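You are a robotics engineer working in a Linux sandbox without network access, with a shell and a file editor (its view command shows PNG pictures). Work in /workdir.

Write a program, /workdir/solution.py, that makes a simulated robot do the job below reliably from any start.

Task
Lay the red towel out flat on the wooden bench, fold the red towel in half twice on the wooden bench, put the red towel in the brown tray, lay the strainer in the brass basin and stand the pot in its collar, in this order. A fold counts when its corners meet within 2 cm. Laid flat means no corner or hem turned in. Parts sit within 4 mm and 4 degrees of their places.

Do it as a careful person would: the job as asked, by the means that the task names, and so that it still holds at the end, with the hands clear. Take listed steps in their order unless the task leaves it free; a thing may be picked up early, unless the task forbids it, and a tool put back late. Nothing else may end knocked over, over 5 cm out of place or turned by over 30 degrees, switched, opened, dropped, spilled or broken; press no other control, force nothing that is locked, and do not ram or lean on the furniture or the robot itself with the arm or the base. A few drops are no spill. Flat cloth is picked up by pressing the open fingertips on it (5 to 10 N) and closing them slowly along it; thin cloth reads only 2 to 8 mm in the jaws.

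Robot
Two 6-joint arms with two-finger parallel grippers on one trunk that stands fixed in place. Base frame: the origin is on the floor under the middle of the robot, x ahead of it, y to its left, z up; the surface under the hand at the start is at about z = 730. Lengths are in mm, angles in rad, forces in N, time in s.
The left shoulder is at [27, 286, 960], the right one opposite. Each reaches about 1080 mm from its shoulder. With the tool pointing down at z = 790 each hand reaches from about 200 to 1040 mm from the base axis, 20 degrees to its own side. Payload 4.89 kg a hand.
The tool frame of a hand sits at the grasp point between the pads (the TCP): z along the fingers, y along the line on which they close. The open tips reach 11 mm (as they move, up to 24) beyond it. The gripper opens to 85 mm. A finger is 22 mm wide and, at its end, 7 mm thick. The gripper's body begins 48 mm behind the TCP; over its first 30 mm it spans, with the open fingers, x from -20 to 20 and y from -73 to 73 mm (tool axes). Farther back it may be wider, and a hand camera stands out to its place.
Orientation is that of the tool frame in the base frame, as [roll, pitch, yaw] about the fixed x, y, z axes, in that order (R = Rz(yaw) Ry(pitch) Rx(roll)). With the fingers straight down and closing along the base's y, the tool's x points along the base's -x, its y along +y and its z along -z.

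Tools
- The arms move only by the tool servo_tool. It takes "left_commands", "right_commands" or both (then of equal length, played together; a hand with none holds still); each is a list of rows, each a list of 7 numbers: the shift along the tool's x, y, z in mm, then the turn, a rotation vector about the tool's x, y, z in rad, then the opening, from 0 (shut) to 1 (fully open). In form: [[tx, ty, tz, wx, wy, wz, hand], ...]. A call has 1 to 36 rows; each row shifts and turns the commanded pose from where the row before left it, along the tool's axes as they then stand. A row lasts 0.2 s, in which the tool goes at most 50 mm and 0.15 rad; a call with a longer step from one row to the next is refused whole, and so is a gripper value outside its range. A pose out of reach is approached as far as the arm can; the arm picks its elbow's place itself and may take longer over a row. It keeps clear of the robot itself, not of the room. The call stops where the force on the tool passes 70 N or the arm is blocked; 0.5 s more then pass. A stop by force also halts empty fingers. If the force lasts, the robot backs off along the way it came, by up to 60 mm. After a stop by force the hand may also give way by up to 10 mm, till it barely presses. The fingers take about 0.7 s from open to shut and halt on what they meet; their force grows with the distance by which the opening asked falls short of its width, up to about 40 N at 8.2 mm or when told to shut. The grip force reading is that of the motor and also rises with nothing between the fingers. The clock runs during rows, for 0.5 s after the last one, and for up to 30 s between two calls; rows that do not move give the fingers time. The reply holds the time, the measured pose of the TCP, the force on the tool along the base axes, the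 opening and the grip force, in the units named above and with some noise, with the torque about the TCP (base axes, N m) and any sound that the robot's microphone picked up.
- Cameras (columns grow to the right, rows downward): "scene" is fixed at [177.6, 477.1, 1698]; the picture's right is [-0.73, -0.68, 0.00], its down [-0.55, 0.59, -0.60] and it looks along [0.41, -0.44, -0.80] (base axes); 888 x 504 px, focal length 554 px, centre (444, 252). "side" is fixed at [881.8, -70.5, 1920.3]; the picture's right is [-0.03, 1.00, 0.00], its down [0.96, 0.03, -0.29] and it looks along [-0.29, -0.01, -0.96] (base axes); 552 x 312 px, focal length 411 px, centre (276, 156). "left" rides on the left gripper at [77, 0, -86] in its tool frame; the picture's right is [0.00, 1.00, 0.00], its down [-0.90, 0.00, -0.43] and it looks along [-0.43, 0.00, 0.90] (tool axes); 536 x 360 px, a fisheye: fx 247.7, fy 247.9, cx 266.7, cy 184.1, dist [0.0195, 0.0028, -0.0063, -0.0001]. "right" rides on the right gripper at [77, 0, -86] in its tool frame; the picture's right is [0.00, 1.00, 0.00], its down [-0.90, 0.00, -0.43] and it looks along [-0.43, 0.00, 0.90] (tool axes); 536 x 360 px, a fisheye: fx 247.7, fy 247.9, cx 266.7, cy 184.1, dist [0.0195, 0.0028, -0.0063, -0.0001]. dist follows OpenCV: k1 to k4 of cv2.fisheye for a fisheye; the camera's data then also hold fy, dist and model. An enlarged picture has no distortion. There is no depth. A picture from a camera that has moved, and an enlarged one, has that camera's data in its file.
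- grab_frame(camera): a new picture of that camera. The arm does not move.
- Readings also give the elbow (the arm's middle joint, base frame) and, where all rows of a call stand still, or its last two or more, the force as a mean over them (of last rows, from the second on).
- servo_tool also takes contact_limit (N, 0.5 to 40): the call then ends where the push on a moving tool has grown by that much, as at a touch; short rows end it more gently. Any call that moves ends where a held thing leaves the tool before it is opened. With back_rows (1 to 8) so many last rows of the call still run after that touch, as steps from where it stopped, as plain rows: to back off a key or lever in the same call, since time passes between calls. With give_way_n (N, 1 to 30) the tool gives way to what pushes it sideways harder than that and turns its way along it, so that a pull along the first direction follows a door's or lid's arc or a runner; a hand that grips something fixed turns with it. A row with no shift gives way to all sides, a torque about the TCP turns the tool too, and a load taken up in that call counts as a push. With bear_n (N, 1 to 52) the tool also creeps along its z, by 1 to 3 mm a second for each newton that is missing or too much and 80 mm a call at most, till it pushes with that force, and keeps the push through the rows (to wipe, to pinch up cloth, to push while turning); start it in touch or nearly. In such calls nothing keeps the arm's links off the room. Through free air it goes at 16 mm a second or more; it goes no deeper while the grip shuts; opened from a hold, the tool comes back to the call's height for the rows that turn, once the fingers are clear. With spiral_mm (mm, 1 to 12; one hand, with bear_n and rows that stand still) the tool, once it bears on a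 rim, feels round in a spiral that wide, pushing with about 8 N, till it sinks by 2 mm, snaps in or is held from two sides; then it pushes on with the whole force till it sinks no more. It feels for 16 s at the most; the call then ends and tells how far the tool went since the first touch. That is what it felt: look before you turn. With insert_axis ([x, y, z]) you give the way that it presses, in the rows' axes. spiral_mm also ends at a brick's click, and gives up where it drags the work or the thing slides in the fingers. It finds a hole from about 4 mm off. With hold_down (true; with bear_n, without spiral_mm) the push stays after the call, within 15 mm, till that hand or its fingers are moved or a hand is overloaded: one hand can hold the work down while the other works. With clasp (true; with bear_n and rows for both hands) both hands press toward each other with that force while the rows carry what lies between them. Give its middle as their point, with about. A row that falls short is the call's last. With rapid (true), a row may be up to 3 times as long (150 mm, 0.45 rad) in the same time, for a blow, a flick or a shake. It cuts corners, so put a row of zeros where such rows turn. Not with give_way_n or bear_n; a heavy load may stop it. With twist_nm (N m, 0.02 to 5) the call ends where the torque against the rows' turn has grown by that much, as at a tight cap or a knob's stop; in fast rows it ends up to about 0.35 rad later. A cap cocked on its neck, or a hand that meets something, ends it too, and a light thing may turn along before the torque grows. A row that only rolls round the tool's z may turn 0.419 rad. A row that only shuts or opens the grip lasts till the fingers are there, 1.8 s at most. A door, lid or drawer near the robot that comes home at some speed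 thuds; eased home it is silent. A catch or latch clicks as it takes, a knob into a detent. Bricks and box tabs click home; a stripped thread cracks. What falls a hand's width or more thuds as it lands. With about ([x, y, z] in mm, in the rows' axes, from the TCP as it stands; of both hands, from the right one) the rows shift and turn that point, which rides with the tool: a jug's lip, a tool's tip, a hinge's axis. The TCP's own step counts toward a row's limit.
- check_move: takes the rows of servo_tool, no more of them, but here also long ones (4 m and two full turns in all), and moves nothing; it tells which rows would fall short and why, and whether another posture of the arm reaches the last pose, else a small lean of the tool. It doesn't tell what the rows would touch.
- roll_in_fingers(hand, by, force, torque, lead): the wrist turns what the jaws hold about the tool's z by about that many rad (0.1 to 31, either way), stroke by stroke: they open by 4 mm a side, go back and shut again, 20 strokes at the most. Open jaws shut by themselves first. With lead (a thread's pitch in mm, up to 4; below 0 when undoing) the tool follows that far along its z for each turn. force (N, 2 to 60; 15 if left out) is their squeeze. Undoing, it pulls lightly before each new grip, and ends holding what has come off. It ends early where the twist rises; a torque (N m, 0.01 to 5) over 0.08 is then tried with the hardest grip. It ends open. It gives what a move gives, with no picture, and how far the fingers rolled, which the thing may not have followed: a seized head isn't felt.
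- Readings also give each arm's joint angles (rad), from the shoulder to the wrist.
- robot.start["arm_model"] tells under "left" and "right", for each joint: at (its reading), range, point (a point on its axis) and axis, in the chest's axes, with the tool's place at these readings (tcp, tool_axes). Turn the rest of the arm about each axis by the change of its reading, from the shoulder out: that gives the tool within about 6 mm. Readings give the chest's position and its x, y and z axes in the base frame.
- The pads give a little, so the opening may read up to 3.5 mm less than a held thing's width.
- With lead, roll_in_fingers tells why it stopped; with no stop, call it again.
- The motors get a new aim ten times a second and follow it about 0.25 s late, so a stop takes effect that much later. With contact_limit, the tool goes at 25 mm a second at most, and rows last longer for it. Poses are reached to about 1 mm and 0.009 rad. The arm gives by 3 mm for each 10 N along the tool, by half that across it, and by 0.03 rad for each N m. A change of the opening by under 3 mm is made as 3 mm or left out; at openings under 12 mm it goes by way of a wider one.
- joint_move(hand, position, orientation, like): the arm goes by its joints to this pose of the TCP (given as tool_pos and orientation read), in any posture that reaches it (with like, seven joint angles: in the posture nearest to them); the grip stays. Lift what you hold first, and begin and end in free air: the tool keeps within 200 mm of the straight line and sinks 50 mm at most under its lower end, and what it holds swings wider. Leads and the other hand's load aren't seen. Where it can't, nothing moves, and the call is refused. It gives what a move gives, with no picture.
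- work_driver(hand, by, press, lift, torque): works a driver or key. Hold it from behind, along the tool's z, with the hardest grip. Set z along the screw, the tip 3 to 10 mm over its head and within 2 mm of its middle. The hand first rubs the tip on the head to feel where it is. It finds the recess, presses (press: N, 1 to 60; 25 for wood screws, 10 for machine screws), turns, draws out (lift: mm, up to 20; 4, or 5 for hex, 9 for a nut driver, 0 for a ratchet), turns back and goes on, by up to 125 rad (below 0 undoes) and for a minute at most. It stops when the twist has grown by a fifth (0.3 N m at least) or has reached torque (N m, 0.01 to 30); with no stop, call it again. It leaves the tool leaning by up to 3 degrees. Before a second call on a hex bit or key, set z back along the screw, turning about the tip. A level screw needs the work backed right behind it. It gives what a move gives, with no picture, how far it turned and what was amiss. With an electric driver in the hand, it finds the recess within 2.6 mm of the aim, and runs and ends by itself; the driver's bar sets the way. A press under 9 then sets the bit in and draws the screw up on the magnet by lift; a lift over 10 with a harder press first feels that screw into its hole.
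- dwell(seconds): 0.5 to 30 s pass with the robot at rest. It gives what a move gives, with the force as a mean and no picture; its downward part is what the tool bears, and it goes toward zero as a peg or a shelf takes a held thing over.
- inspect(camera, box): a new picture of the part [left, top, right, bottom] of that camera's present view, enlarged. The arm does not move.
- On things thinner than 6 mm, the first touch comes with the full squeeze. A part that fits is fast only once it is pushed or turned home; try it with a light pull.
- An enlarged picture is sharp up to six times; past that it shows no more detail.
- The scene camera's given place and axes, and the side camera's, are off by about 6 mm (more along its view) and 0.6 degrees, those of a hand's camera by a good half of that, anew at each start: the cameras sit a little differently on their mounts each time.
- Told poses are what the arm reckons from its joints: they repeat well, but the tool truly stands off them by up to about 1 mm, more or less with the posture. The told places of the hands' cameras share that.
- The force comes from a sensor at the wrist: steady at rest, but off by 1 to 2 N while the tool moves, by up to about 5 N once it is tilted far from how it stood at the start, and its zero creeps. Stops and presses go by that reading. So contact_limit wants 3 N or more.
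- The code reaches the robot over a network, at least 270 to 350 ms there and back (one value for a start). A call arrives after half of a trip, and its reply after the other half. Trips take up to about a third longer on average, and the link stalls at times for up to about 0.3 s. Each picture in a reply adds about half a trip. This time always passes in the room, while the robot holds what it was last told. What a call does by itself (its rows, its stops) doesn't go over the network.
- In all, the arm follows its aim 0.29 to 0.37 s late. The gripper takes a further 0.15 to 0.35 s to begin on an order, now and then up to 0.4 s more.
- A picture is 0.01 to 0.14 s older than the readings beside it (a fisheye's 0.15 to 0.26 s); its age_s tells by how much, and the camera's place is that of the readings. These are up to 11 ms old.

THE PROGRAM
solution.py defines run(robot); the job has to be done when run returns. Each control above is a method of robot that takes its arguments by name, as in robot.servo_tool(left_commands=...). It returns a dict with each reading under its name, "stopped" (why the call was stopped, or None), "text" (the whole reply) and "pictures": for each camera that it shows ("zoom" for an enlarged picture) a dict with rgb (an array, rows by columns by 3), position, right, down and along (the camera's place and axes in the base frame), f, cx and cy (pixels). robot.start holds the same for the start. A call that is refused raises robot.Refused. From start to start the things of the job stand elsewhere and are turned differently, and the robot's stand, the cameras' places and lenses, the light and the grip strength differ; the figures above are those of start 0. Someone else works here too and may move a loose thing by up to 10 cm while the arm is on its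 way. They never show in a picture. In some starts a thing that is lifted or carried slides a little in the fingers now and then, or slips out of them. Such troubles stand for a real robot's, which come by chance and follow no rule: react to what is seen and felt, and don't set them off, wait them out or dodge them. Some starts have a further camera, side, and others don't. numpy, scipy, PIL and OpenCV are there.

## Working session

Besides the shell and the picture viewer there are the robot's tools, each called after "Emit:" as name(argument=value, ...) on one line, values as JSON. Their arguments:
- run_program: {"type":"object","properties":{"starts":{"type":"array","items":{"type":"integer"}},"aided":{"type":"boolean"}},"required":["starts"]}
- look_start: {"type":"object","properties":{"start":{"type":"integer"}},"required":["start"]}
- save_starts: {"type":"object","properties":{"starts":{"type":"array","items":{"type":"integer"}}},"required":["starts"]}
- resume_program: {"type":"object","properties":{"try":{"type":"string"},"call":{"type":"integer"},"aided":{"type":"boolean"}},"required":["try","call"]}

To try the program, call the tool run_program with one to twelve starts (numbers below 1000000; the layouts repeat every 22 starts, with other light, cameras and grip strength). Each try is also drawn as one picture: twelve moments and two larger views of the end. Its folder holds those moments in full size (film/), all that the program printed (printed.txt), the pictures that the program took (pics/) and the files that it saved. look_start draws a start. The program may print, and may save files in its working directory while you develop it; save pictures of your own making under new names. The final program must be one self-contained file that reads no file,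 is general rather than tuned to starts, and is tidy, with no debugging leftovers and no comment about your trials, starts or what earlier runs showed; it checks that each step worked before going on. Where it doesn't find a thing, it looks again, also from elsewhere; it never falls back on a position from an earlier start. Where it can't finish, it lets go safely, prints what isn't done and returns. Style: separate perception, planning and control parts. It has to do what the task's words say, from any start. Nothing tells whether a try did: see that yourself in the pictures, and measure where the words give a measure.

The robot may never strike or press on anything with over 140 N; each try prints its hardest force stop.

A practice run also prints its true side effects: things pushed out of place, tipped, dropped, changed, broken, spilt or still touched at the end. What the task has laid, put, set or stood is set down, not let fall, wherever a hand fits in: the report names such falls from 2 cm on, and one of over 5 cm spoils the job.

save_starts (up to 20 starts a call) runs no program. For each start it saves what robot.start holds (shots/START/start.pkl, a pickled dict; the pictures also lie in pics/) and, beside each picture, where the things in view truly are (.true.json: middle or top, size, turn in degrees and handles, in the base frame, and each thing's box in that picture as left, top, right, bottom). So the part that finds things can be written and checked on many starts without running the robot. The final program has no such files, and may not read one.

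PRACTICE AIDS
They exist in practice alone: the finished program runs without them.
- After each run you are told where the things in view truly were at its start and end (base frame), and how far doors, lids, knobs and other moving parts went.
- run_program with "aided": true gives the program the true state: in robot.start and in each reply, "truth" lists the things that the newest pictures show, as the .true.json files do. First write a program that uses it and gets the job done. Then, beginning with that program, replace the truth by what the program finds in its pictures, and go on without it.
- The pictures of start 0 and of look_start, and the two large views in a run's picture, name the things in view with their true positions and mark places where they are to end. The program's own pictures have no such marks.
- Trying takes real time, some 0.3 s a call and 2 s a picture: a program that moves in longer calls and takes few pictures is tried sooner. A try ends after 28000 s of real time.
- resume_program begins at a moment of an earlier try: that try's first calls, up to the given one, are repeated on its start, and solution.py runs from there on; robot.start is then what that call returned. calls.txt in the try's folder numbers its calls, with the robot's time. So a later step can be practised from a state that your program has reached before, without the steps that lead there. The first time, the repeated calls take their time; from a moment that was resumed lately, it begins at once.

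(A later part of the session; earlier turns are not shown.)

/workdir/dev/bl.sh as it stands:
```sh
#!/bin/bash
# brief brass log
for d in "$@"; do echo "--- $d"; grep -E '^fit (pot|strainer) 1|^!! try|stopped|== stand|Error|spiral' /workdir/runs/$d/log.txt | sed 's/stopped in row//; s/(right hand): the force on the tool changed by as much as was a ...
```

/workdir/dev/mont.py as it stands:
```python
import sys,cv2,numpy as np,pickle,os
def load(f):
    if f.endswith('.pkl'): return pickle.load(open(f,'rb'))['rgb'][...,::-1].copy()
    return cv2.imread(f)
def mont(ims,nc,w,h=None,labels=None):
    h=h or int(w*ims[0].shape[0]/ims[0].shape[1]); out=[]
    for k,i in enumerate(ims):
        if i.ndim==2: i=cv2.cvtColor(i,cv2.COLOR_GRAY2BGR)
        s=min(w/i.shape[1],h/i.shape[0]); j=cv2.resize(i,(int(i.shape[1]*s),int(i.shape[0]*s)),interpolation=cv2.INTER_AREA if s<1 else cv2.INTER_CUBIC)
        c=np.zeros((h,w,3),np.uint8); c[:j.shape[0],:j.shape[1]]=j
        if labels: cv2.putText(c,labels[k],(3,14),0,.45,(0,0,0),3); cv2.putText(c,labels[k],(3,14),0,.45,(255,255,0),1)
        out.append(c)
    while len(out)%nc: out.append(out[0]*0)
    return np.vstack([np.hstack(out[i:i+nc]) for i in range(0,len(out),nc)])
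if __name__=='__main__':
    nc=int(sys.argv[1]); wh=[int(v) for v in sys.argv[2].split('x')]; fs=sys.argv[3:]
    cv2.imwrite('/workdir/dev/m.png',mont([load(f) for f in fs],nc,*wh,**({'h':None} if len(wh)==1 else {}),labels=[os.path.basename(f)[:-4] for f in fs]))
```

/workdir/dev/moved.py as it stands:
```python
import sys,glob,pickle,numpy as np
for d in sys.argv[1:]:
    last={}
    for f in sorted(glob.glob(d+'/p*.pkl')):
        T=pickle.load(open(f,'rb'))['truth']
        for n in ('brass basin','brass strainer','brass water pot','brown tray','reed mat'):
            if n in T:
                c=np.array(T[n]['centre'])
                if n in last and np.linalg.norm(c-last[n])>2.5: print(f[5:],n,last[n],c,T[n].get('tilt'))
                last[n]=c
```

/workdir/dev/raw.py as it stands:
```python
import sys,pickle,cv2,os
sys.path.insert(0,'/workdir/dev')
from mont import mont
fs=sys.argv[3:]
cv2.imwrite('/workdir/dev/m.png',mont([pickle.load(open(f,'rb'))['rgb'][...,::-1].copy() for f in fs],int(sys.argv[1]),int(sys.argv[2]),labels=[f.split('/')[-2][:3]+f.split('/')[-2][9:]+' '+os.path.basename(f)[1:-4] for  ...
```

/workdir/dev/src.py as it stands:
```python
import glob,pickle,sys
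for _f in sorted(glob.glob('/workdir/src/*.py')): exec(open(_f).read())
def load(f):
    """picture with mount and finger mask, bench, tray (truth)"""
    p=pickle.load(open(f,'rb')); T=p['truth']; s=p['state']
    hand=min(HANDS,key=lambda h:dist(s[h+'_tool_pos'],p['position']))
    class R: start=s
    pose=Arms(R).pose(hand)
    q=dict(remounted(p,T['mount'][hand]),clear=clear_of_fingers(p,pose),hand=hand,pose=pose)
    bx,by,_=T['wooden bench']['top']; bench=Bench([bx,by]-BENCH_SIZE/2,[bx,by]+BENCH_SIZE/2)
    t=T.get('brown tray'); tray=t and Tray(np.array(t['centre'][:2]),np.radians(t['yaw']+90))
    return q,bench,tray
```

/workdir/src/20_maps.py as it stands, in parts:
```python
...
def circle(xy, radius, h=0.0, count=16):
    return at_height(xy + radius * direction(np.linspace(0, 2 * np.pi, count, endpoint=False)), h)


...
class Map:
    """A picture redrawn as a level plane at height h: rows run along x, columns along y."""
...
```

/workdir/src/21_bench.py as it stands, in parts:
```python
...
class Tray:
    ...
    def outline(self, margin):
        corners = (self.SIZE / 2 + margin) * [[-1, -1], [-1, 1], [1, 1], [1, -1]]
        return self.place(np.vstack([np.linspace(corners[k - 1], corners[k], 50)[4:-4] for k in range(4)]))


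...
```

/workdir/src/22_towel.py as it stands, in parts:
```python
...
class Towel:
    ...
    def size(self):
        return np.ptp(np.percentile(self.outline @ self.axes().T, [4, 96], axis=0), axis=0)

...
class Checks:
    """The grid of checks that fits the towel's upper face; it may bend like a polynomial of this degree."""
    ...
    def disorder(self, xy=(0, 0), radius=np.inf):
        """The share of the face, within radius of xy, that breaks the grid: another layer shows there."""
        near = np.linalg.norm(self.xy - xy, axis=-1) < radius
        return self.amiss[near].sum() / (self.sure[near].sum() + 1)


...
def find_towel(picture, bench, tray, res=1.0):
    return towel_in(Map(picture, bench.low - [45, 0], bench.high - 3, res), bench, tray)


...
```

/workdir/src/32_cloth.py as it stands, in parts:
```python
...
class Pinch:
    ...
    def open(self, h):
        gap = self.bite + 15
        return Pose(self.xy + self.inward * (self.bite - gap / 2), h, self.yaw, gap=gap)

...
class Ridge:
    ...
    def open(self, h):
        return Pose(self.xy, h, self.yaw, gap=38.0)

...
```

```bash
cd /workdir; grep -n -B6 -A3 'out of reach' runs/121_start252/log.txt | cut -c1-330 | head -60; python3 dev/f2.py runs/121_start243 runs/121_start249 runs/121_start246 runs/121_start242; cat dev/f2.py
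```

```text
47-  [243] t=105.7 l [499.3, 396.3, 131.2] F[-0.1, -0.1, -0.1] g48.5 r [505.1, 14.2, 127.3] F[-0.2, -0.5, -0.2] g57.1 
48-  [247] t=108.0 l [500.0, 396.1, 23.1] F[-0.9, 0.0, 4.5] g48.5 r [503.2, 14.2, 21.3] F[-0.3, 0.1, 3.8] g57.1 
49-  [261] t=112.0 l [506.6, 372.4, 31.1] F[-0.3, 0.2, -0.1] g2.4 r [513.1, 39.4, 30.9] F[-0.3, -0.1, -0.2] g1.5 
50-  [272] t=113.5 l [506.5, 372.6, 113.2] F[-0.1, 0.5, -0.7] g2.4 r [513.6, 39.7, 114.6] F[0.0, 0.0, -0.5] g1.5 
51-  [291] t=117.5 l [521.2, 319.3, 357.1] F[-0.7, 1.1, 0.5] g2.4 r [520.6, -17.7, 356.0] F[-2.6, -0.6, -0.4] g1.5 
52-  [306] t=121.2 l [520.1, 364.9, 356.6] F[-1.3, -1.3, 0.9] g2.4 r [520.2, -62.0, 356.7] F[-3.0, 2.0, 0.1] g1.5 stopped in row 14 (left hand): the force on the tool changed by as much as was asked; the commanded pose now lies on the row's line, as far along as the tool got
53:  [323] t=124.9 l [234.7, 356.9, 281.8] F[-1.6, 0.6, 0.9] g2.4 r [228.8, -53.6, 265.7] F[-1.9, 0.3, 1.4] g1.5 left hand out of reach, approached as far as the arm can: row 13 (row 13: the arm would meet the robot's body; short by 20.0 mm and 0.035 rad)
54-   joints [-0.691, -0.396, 0.0, 2.246, 0.984, 1.463, 1.19] [0.351, -0.382, 0.0, 2.384, 1.934, 0.892, -1.054]
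55:!! spread a pose was out of reach
56-== recover
57-  dwell 2.4 1.5
58-  dwell 2.4 1.5
--
65-  [365] t=146.6 l [533.4, 359.7, 131.4] F[-0.2, -0.2, 0.1] g48.5 r [522.9, -48.2, 127.8] F[-0.5, -0.3, -0.2] g58.5 
66-  [369] t=148.8 l [533.6, 358.8, 23.1] F[-1.0, -0.7, 4.9] g48.5 r [524.5, -47.3, 21.9] F[-0.1, -0.3, 5.3] g58.8 
67-  [383] t=152.3 l [546.5, 338.2, 31.1] F[-0.2, 0.0, 0.0] g2.7 r [541.1, -28.1, 30.4] F[-0.2, -0.3, -0.1] g4.8 
68-  [388] t=153.7 l [546.1, 338.1, 113.3] F[0.3, -0.3, -0.5] g2.7 r [541.0, -28.1, 114.4] F[-0.3, -0.1, 0.0] g4.8 
69-  [401] t=157.4 l [520.4, 336.4, 358.0] F[-0.7, 0.6, 0.4] g2.7 r [521.0, -31.3, 358.8] F[-3.1, -0.8, -0.4] g4.4 
70-  [411] t=160.3 l [519.7, 366.8, 356.9] F[-1.1, -0.3, 0.8] g2.7 r [521.5, -63.6, 357.9] F[-2.9, 1.1, -1.0] g4.4 stopped in row 10 (right hand): the force on the tool changed by as much as was asked; the commanded pose now lies on the row's line, as far along as the tool got
71:  [428] t=164.0 l [235.3, 360.3, 283.0] F[0.5, 0.9, 2.7] g2.7 r [227.7, -55.1, 266.6] F[-1.8, 0.3, 1.3] g4.4 left hand out of reach, approached as far as the arm can: row 13 (row 13: the arm would meet the robot's body; short by 20.0 mm and 0.017 rad) | the left upper arm leant on something, up to 4 N
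72-   joints [-0.7, -0.407, 0.0, 2.244, 0.988, 1.47, 1.152] [0.375, -0.372, 0.0, 2.356, 1.909, 0.934, -1.07]
73:!! spread a pose was out of reach
74-== recover
75-  dwell 2.7 4.4
76-  dwell 2.7 4.4
--
83-  [477] t=184.8 l [567.0, 357.3, 129.6] F[0.0, -0.5, 0.1] g57.1 r [605.5, -77.0, 127.7] F[-0.3, -0.4, -0.3] g57.1 
84-  [482] t=187.0 l [567.8, 356.2, 23.0] F[-0.2, -0.2, 6.2] g57.6 r [604.1, -74.8, 23.4] F[-1.4, 0.4, 9.2] g58.0 
85-  [503] t=192.0 l [580.5, 331.7, 31.6] F[0.4, 0.1, 0.1] g1.5 r [585.8, -51.8, 32.1] F[-0.2, -0.2, 0.5] g2.0 
86-  [510] t=193.4 l [580.4, 331.4, 113.5] F[0.6, 0.1, -0.6] g1.5 r [585.8, -51.8, 113.2] F[-0.3, 0.0, 0.0] g2.0 
87-  [523] t=197.2 l [519.5, 344.8, 357.3] F[-0.7, 1.0, 0.9] g1.5 r [519.9, -43.2, 357.3] F[-3.0, -1.0, -0.9] g2.0 
88-  [535] t=201.2 l [519.5, 398.2, 356.2] F[-1.0, -0.7, 0.7] g1.5 r [519.1, -95.3, 356.4] F[-3.1, 1.3, -0.4] g2.0 stopped in row 16 (left hand): the force on the tool changed by as much as was asked; the commanded pose now lies on the row's line, as far along as the tool got
89:  [547] t=204.9 l [233.4, 393.3, 300.6] F[4.5, 2.3, 7.7] g1.5 r [230.0, -84.6, 267.1] F[-1.3, 2.1, 2.2] g2.0 left hand out of reach, approached as far as the arm can: row 13 (row 13: the arm would meet the robot's body; short by 36.0 mm and 0.035 rad) | the left upper arm leant on something, up to 11 N
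90-   joints [-0.901, -0.412, 0.0, 2.213, 0.909, 1.496, 0.915] [0.316, -0.391, 0.0, 2.321, 1.742, 0.993, -1.086]
91:!! spread a pose was out of reach
92-== recover
93-  dwell 1.5 2.0
94-  dwell 1.5 2.0
--
111-  [664] t=252.0 l [412.0, 308.0, 128.5] F[0.2, -0.7, -0.3] g56.4 r [661.3, -92.3, 128.8] F[-0.3, -0.2, 0.1] g57.1 
112-  [668] t=254.2 l [411.5, 308.0, 21.3] F[0.0, -0.1, 4.4] g56.4 r [662.3, -91.3, 21.7] F[0.1, 0.1, 3.5] g57.6 
113-  [681] t=258.5 l [435.0, 292.3, 31.2] F[0.0, -0.1, -0.7] g3.6 r [640.9, -72.3, 31.4] F[0.1, -0.6, 2.7] g1.5 
114-  [686] t=259.9 l [434.8, 292.2, 113.6] F[0.3, -0.6, -0.4] g3.6 r [640.8, -71.8, 113.1] F[-1.0, -0.4, -0.2] g1.5 
115-  [699] t=263.3 l [520.7, 362.6, 356.5] F[-0.3, 0.4, 0.5] g3.6 r [520.1, -60.8, 356.5] F[-3.0, -0.4, -0.9] g1.5 
116-  [712] t=267.5 l [520.3, 414.4, 356.0] F[-1.0, -2.9, 0.7] g3.6 r [520.3, -113.1, 356.7] F[-3.4, 3.0, -0.5] g1.5 stopped in row 17 (left hand): the force on the tool changed by as much as was asked; the commanded pose now lies on the row's line, as far along as the tool got
117:  [728] t=271.1 l [231.6, 408.6, 298.0] F[1.0, -1.3, 2.1] g3.6 r [229.3, -100.0, 267.3] F[-1.2, 3.1, 2.2] g1.5 left hand out of reach, approached as far as the arm can: row 13 (row 13: the arm would meet the robot's body; short by 36.0 mm and 0.035 rad)
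118-   joints [-0.986, -0.4, 0.0, 2.218, 0.909, 1.508, 0.817] [0.288, -0.401, 0.0, 2.307, 1.67, 1.03, -1.103]
119:!! spread a pose was out of reach
120-== recover
121-  dwell 3.6 1.5
122-  dwell 3.6 1.5
--
129-  [778] t=291.3 l [552.8, 405.7, 129.3] F[0.6, -0.4, -0.2] g57.1 r [597.2, -44.2, 130.0] F[-0.4, 0.2, -0.3] g56.4 
130-  [782] t=293.5 l [551.1, 405.0, 20.8] F[-0.4, -0.2, 3.2] g57.6 r [597.4, -44.9, 22.5] F[-0.9, -0.2, 5.1] g56.8 
131-  [800] t=297.6 l [567.5, 381.6, 30.6] F[0.7, -0.6, -0.6] g4.1 r [585.3, -18.8, 31.8] F[-0.2, -0.3, -0.3] g2.4 
132-  [806] t=299.0 l [566.7, 381.7, 113.9] F[0.2, -0.5, -1.3] g4.1 r [585.3, -18.6, 113.6] F[-0.3, -0.6, 0.3] g2.4 
133-  [824] t=303.1 l [520.4, 353.4, 357.4] F[-0.8, 0.5, 0.6] g3.6 r [518.9, -51.3, 356.8] F[-3.3, -0.9, -0.7] g2.4 
134-  [839] t=306.8 l [521.0, 398.0, 356.2] F[-0.7, -2.4, 0.8] g3.6 r [520.0, -95.5, 356.3] F[-3.1, 2.3, -0.4] g2.4 stopped in row 14 (left hand): the force on the tool changed by as much as was asked; the commanded pose now lies on the row's line, as far along as the tool got
135:  [853] t=310.4 l [231.6, 392.8, 299.8] F[-0.8, -1.9, 0.6] g3.6 r [229.0, -83.9, 268.0] F[-1.8, 2.0, 2.0] g2.4 left hand out of reach, approached as far as the arm can: row 13 (row 13: the arm would meet the robot's body; short by 39.0 mm and 0.052 rad)
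136-   joints [-0.904, -0.415, 0.0, 2.217, 0.909, 1.497, 0.909] [0.319, -0.389, 0.0, 2.318, 1.737, 0.993, -1.08]
121_start243 end 107 [(-122, 98, 26), (-123, 98, 25)] [['36.3'], []] [-79.  64.] 
121_start243 end 123 [(-130, 132, 27), (-124, 113, 23)] [[], []] [] 
121_start249 end 118 [(-126, 114, 23), (-124, 111, 22)] [['36.4'], []] [-77.  69.] 
121_start249 end 115 [(-125, 109, 23), (-124, 107, 22)] [[], []] [] 
121_start246 end 118 [(-128, 109, 22), (-128, 107, 20)] [['85.3'], []] [ 157. -154.] 
121_start246 end 110 [(-126, 113, 24), (-127, 106, 18)] [['84.7'], []] [ 158. -155.] 
121_start242 end 113 [(-129, 119, 22), (-131, 116, 19)] [['36.4'], []] [-79.  66.] 
exec(open('/workdir/dev/src.py').read())
import re
ims=[]
for d in sys.argv[1:]:
    L=open(d+'/log.txt').read().split('\n')
    for i,l in enumerate(L):
        if l=='== fold_again':
            m=[m for m in L[:i] if m.startswith('pic')][-1]; f=glob.glob(d+'/p%03d_*'%int(m.split()[1]))[0]
            q,b,tr=load(f); K=np.array(q['truth']['red towel']['own_corners']); K=K[np.argsort(K[:,1])[:2]]; K=K[np.argsort(-K[:,2])]
            t=find_towel(q,b,tr); across,along=t.axes(); held=RimGrip(tr,-79).held; r=t.view.raised(t.ends(held.xy+20*across,along)[0],22)
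            g=[re.findall(r' g([\d.]+)',x)[-1:] for x in L[i+1:i+3]]; pos=re.findall(r'\[([-\d., ]+)\] F',L[i+1])
            print(d[5:],'end %.0f'%tr.local(r)[1],[(*tr.local(k[:2]).round().astype(int).tolist(),int(k[2]-730)) for k in K],g,pos and tr.local(np.array(eval(pos[-1])[:2])).round(),next((x[13:70] for x in L[i:i+9] if x.startswith('-- is_f')),''))
            v=Map(q,tr.xy+[-170,60],tr.xy+[50,220],0.6,22); im=v.rgb.copy(); cv2.putText(im,d[-3:],(5,20),0,.6,(0,255,255),2); cv2.circle(im,tuple(int(x) for x in ((held.xy-v.low)/.6)[::-1]),4,(0,255,0),-1); ims.append(cv2.resize(im,(266,366)))
while len(ims)%6: ims.append(0*ims[0])
cv2.imwrite('/workdir/dev/m.png',np.vstack([np.hstack(ims[k:k+6]) for k in range(0,len(ims),6)])[...,::-1])
```

View /workdir/dev/m.png

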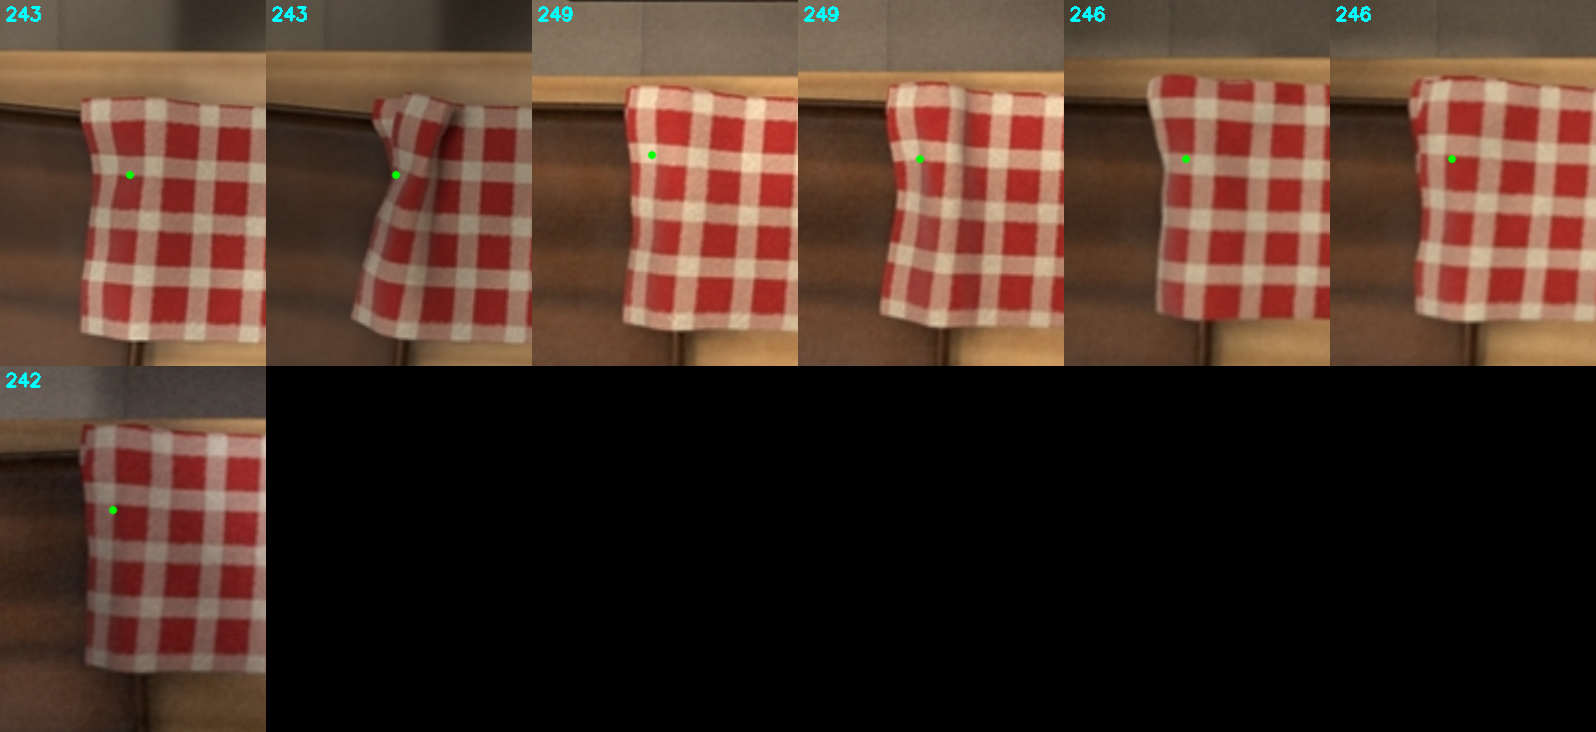

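```bash
cd /workdir; for r in 243 249 246 242 245 247 248 251; do echo $r; grep -A9 '== fold_again' runs/121_start$r/log.txt | grep -v '^pic' | cut -c1-200 | head -6; done; python3 dev/raw.py 6 300 $(for r in 243 249 246 242 245 247 248 251; do ls runs/121_start$r/p*_rdy.pkl runs/121_start$r/p*_held.pkl | sort; done)
```

```text
243
== fold_again
  [793] t=366.1 l [521.3, 509.6, 259.5] F[0.4, -0.9, -0.3] g85.3 r [383.2, -386.0, 39.1] F[1.9, -0.6, 1.6] g36.3 
  [809] t=371.0 r [388.6, -341.0, 41.3] F[2.0, -0.3, 1.2] g0.0 
  dwell 85.3 0.0
  [820] t=377.2 r [383.9, -390.2, 128.2] F[1.6, 0.0, 1.0] g35.9 
!! fold_again the two plies were not caught
249
== fold_again
  [987] t=417.9 l [520.2, 457.8, 261.0] F[-0.5, -0.6, 0.1] g85.2 r [267.3, -553.0, 39.2] F[2.8, 0.8, 2.8] g36.4 
  [1001] t=422.5 r [267.1, -509.5, 40.8] F[2.8, 1.2, 0.6] g1.6 
  dwell 85.2 1.6
  [1020] t=428.3 r [266.3, -558.7, 128.0] F[2.7, 0.6, 0.3] g35.5 
!! fold_again the two plies were not caught
246
== fold_again
  [682] t=288.9 l [469.6, -196.4, 41.9] F[0.0, 0.8, -0.3] g36.5 r [700.6, -427.8, 290.5] F[0.0, 0.7, 0.5] g85.3 
  [694] t=293.8 l [472.2, -153.5, 42.5] F[0.5, 0.1, -0.9] g1.7 
  dwell 1.7 85.3
  [737] t=304.4 l [488.2, 256.4, 37.0] F[3.4, 0.4, 0.9] g1.7 
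  [745] t=306.4 l [490.2, 312.0, 87.0] F[3.1, 0.1, 0.4] g23.5 
242
== fold_again
  [1068] t=409.3 l [520.1, 589.5, 260.8] F[-0.2, -0.5, -0.2] g85.2 r [369.6, -338.8, 38.8] F[0.8, 1.6, 1.6] g36.4 
  [1084] t=414.1 r [366.6, -295.1, 42.1] F[-0.1, 2.2, 0.1] g2.4 
  dwell 85.2 2.4
  [1129] t=424.7 r [385.0, 124.9, 34.5] F[0.1, -0.3, -2.7] g2.4 
  [1136] t=426.7 r [387.9, 181.1, 82.9] F[-0.2, -0.1, -2.3] g24.0 
245
== fold_again
  [1070] t=431.6 l [519.7, 509.5, 260.8] F[0.4, -0.3, 0.3] g85.2 r [334.3, -452.3, 39.2] F[0.8, 1.1, 3.0] g36.0 
  [1085] t=436.4 r [335.4, -407.2, 41.4] F[0.6, 1.9, 3.9] g2.8 
  dwell 85.2 2.8
  [1124] t=447.0 r [356.0, -3.2, 34.9] F[3.1, 2.0, -1.1] g2.8 
  [1131] t=449.0 r [358.6, 52.9, 83.7] F[2.5, 2.4, -1.8] g23.6 
247
== fold_again
  [657] t=262.8 l [520.7, 537.1, 260.1] F[-0.2, -0.1, -0.3] g84.8 r [274.0, -374.4, 41.1] F[-0.5, 0.1, 0.1] g36.4 
  [672] t=267.6 r [275.2, -325.5, 43.9] F[0.1, 0.1, 0.6] g2.4 
  dwell 84.8 2.4
  [719] t=278.0 r [287.6, 90.3, 35.1] F[-1.1, -0.3, -1.6] g1.6 
  [728] t=280.0 r [289.7, 146.9, 83.8] F[-1.7, -0.4, -1.0] g24.4 
248
== fold_again
  [658] t=257.5 l [519.8, 523.3, 260.5] F[0.2, 0.5, -0.2] g85.1 r [341.1, -438.7, 38.8] F[1.8, 0.1, 2.4] g36.0 
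  [674] t=262.1 r [338.5, -396.5, 41.3] F[2.0, -0.4, 0.0] g2.3 
  dwell 85.1 2.3
  [722] t=272.3 r [353.6, 22.0, 34.8] F[0.5, 1.5, -0.5] g2.3 
  [731] t=274.3 r [355.8, 78.3, 83.4] F[-0.3, 0.8, 0.5] g24.4 
251
== fold_again
  [645] t=250.8 l [520.3, 509.7, 261.1] F[-0.3, 0.2, 0.3] g85.2 r [376.2, -448.3, 39.0] F[-0.3, 0.4, 1.7] g36.0 
  [659] t=255.4 r [377.5, -403.6, 41.5] F[0.1, 0.4, 1.5] g2.4 
  dwell 85.2 2.4
  [709] t=265.8 r [399.7, -2.3, 35.7] F[2.2, 0.7, -0.1] g2.4 
  [719] t=267.9 r [401.9, 54.7, 84.8] F[1.7, 0.5, -0.4] g24.0 
```

View /workdir/dev/m.png

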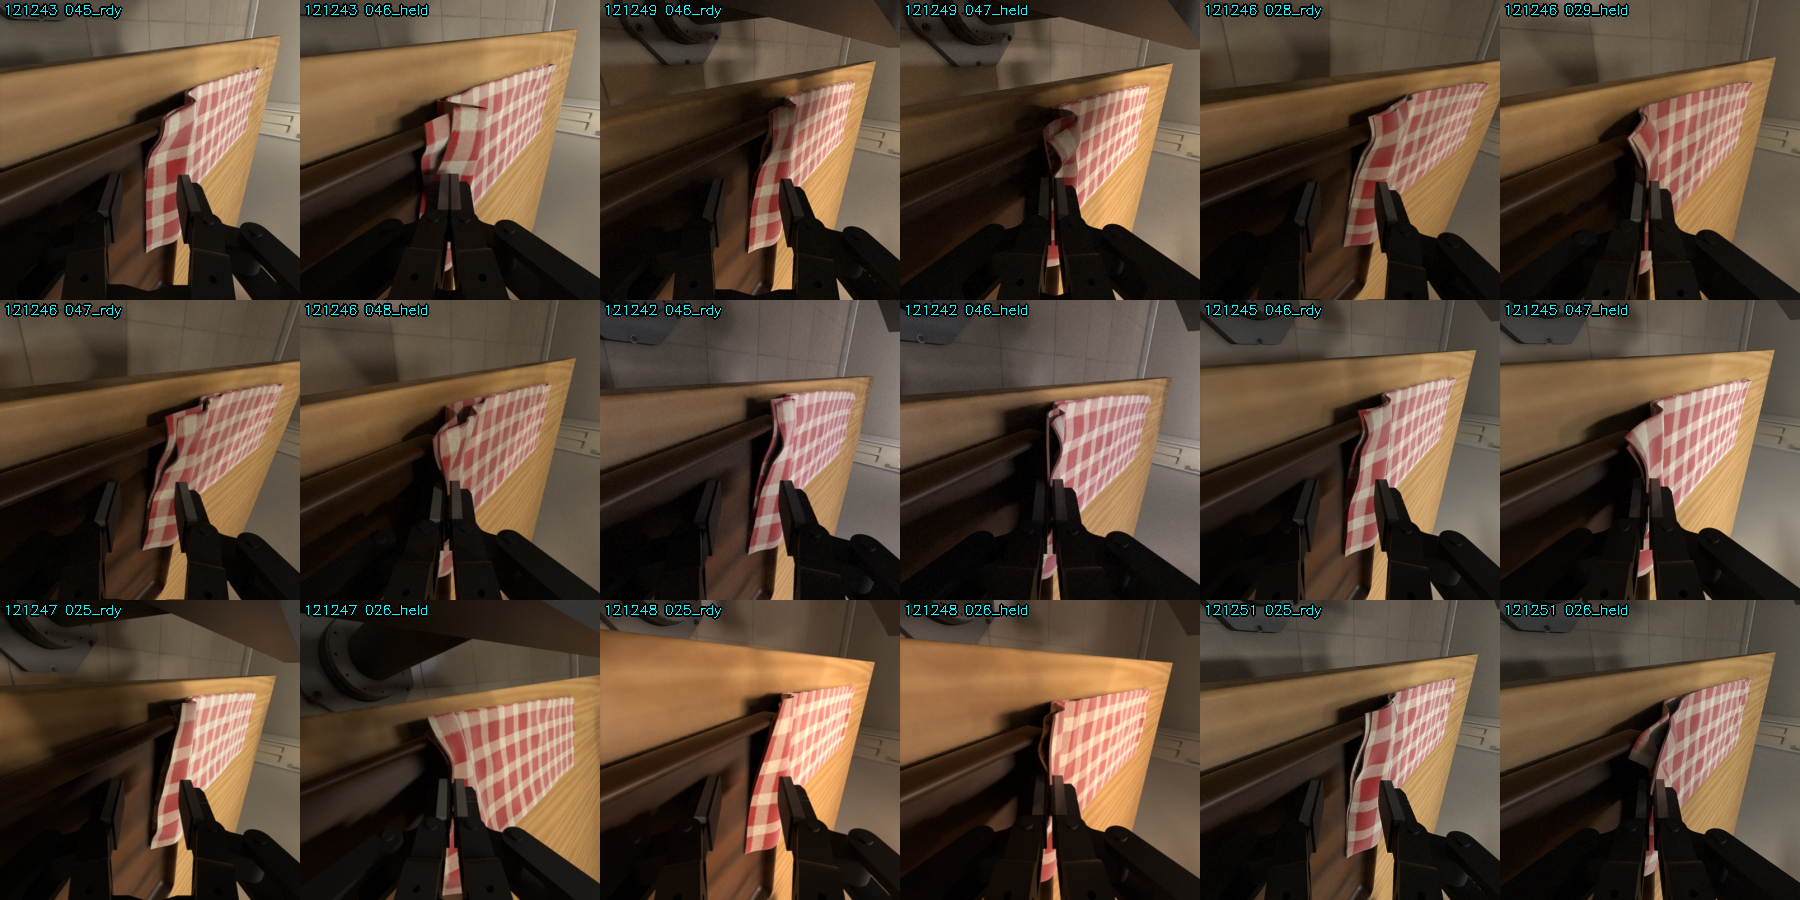

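```bash
cd /workdir; grep -h -A1 "meet the robot's body" runs/*/log.txt | grep -v '^--' | paste - - | sed -E 's/.*(left|right) hand out of reach.*joints/\1/' | python3 -c "
import sys,re
seen=set()
for l in sys.stdin:
    h=l.split()[0]
    if h not in('left','right'): continue
    J=[eval(x) for x in re.findall(r'\[[^\]]*\]',l)]; j=J[h=='right']; k=(h,round(j[0],1),round(j[1],2))
    if k not in seen: seen.add(k); print(h,j)
" | sort; for s in 10 32 54 76 98 120 142 164 186 208; do for r in runs/*_start$s; do [ -f $r/log.txt ] && echo $r $(grep -c '== spread' $r/log.txt) $(grep -c 'out of reach' $r/log.txt); done; done | tail -12; python3 dev/moved.py runs/121_start249 runs/121_start250 | head -20
```

```text
left [-0.173, -0.531, 0.0, 2.25, 1.014, 1.51, 1.81]
left [-0.225, -0.522, 0.0, 2.276, 1.077, 1.618, -1.571]
left [-0.478, -0.492, 0.0, 2.325, 1.108, 1.358, -1.81]
left [-0.529, -0.497, 0.0, 2.327, 1.091, 1.344, -1.876]
left [-0.572, -0.531, 0.0, 2.293, 1.052, 1.382, -1.969]
left [-0.691, -0.396, 0.0, 2.246, 0.984, 1.463, 1.19]
left [-0.7, -0.407, 0.0, 2.244, 0.988, 1.47, 1.152]
left [-0.901, -0.412, 0.0, 2.213, 0.909, 1.496, 0.915]
left [-0.97, -0.407, 0.0, 2.204, 0.894, 1.494, 0.838]
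left [-0.986, -0.4, 0.0, 2.218, 0.909, 1.508, 0.817]
left [-1.148, -0.499, 0.0, 2.22, 0.899, 1.424, 0.49]
left [0.843, 0.307, 0.0, 2.311, 2.602, 2.625, 1.531]
right [-0.215, -0.003, 0.0, 2.784, 2.745, 1.337, -0.152]
right [-0.794, -0.506, 0.0, 2.543, 1.412, 1.133, -0.969]
runs/023_start10 3 0
runs/024_start10 8 0
runs/030_start32 0 0
runs/031_start54 0 0
runs/032_start54 0 0
runs/033_start54 0 0
runs/037_start120 2 0
runs/040_start120 0 0
runs/048_start142 3 8
runs/084_start164 6 0
runs/097_start186 6 0
runs/114_start208 5 2
121_start249/p047_held.pkl brown tray [ 343. -622.  741.] [ 342. -611.  741.] 0
121_start250/p014_spread.pkl brass basin [ 622. -408.  755.] [ 630. -413.  755.] 0
```

```bash
cd /workdir; W=260 dev/bl.sh runs/121_start242 | head -70; python3 dev/raw.py 4 450 $(ls runs/121_start245/p*.pkl | tail -6 | head -4)
```

```text
--- runs/121_start242grep: /workdir/runs/runs/121_start242/log.txt: No such file or directory
```

View /workdir/dev/m.png

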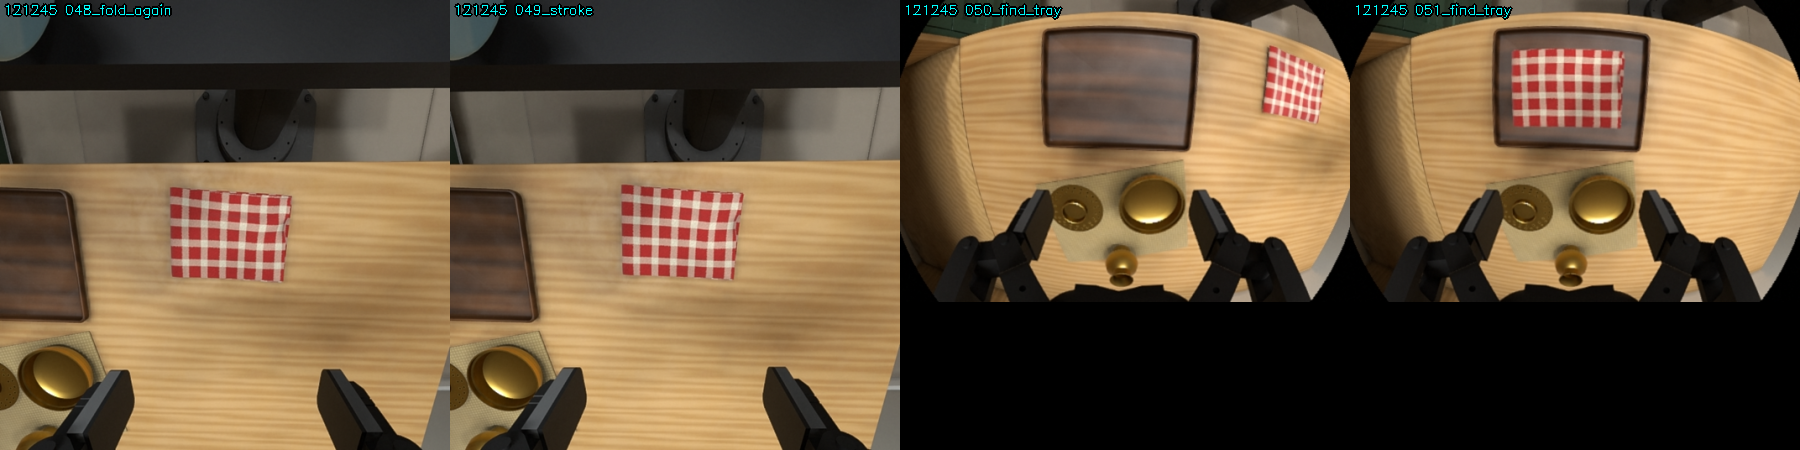

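```bash
cd /workdir; cat > dev/tm.py <<'E'
exec(open('/workdir/dev/src.py').read())
ims=[]
for f in sys.argv[1:]:
    q,b,tr=load(f); t=find_towel(q,b,tr); lo=t.middle-[130,170]; v=Map(q,lo,lo+[260,340],0.7); im=v.rgb.copy()
    for p in t.outline[::3]: cv2.circle(im,tuple(int(x) for x in ((p-v.low)/.7)[::-1]),1,(0,255,0),-1)
    print(f,t.size().round(),round(Checks(t,1).disorder(),3),q['position'].round()); ims.append(cv2.resize(im,(486,372)))
while len(ims)%3: ims.append(0*ims[0])
cv2.imwrite('/workdir/dev/m.png',np.vstack([np.hstack(ims[k:k+3]) for k in range(0,len(ims),3)])[...,::-1])
E
fs=""; for r in 242 245 246 247 248 251; do n=$(grep -A12 '== stow' runs/121_start$r/log.txt | head -0; awk '/== stow/{s=1} s&&/^pic/{n=$2} s&&/is_folded/{print n; exit}' runs/121_start$r/log.txt); fs="$fs $(ls runs/121_start$r/p$(printf %03d $n)_*)"; done; python3 dev/tm.py $fs; W=230 dev/bl.sh 121_start242 | head -60
```

```text
runs/121_start242/p051_find_tray.pkl [157. 220.] 0.005 [ 450. -402. 1230.]
runs/121_start245/p052_find_tray.pkl [155. 230.] 0.014 [ 412. -520. 1230.]
runs/121_start246/p053_find_tray.pkl [155. 216.] 0.014 [ 545. -264. 1231.]
runs/121_start247/p031_find_tray.pkl [162. 221.] 0.024 [ 355. -436. 1230.]
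runs/121_start248/p031_find_tray.pkl [160. 220.] 0.017 [ 426. -505. 1231.]
runs/121_start251/p031_find_tray.pkl [155. 216.] 0.007 [ 450. -518. 1231.]
--- 121_start242
  [229] t=90.6 l [520.7, 329.4, 355.9] F[-0.5, -1.1, -2.8] g2.8 r [520.6, -90.5, 356.6] F[0.1, 3.1, 0.0] g2.0  10 touch
  [382] t=133.2 l [519.4, 367.2, 363.1] F[0.3, -3.5, -0.6] g1.6 r [519.6, -135.8, 359.9] F[-0.2, 3.6, 0.2] g2.4  36 (left hand): the force on the tool changed by as much as was asked
  [490] t=171.1 l [520.5, 318.3, 356.1] F[-0.5, -1.2, -2.9] g2.8 r [519.3, -75.8, 359.3] F[0.0, 2.6, 0.7] g1.6  11 touch
fit strainer 1 [ 707.9 -527.3  802.9] lean [-0.1  0.2] dfoot [ 1.1 -0.1  0.3] share 1.00 ([0.9, 0.7, 2.9], 1)
  [1446] t=556.1 r [679.6, -301.2, 69.0] F[0.0, -0.4, -0.1] g56.4  6 touch
  [1452] t=560.5 r [676.3, -299.5, 73.5] F[0.0, -0.7, -2.0] g56.4  4 touch
  [1457] t=565.4 r [682.4, -302.1, 68.7] F[-0.6, -0.5, 0.8] g56.4  6 touch
  [1462] t=569.7 r [679.1, -297.8, 76.0] F[-0.3, -0.1, -0.7] g56.4  3 touch
  [1470] t=574.6 r [679.9, -304.0, 68.8] F[-0.3, -0.1, 1.1] g56.4  6 touch
  [1476] t=579.0 r [682.0, -300.1, 76.5] F[-0.2, -0.3, -0.7] g56.4  4 touch
  [1481] t=583.3 r [676.4, -303.2, 76.1] F[-0.1, -0.7, -1.6] g56.4  3 touch
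  [1492] t=595.1 r [708.7, -527.4, 36.4] F[-0.1, -0.6, 0.5] g56.4  13 touch
!! try_to_stack the strainer would not go into the basin
fit strainer 1 [ 709.  -527.5  804.2] lean [-0.6 -0. ] dfoot [0.1 0.1 0.4] share 1.00 ([-0.0, -0.5, 2.2], 0)
  [1531] t=641.4 r [680.5, -302.2, 68.4] F[0.0, -0.3, 0.1] g56.4  6 touch
  [1537] t=646.0 r [678.3, -301.2, 70.4] F[0.1, -0.9, -1.4] g56.4  5 touch
  [1545] t=650.8 r [683.1, -303.5, 72.9] F[-1.2, -0.2, -2.2] g56.4  4 touch
  [1554] t=655.1 r [680.0, -299.4, 75.3] F[-0.5, -1.0, -1.2] g56.4  3 touch
  [1564] t=659.6 r [680.8, -306.2, 75.6] F[-0.3, -0.4, -1.9] g56.4  4 touch
  [1570] t=663.9 r [683.7, -299.8, 76.6] F[0.2, -0.9, -2.0] g56.4  3 touch
  [1574] t=668.3 r [677.7, -305.1, 76.3] F[0.0, -0.4, -1.4] g56.4  3 touch
  [1585] t=679.9 r [709.2, -526.8, 36.3] F[-0.7, -0.5, 0.6] g56.4  13 touch
!! try_to_stack the strainer would not go into the basin
fit strainer 1 [ 709.5 -525.6  803.3] lean [-0.7  0.4] dfoot [ 0.6  0.3 -0.1] share 1.00 ([0.5, 0.4, 2.3], 0)
  [1631] t=726.5 r [680.5, -302.6, 64.4] F[0.3, -0.3, 0.1] g56.4  7 touch
fit pot 1 [ 827.4 -355.2  864.3] lean [-1.3 -0.2] dfoot [-1.3  0.1  0.1] share 1.00 ([0.4, 0.8, 2.3], 0)
  [1681] t=783.0 r [681.3, -303.0, 133.7] F[-0.4, -0.6, -2.3] g52.4  10 touch
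```

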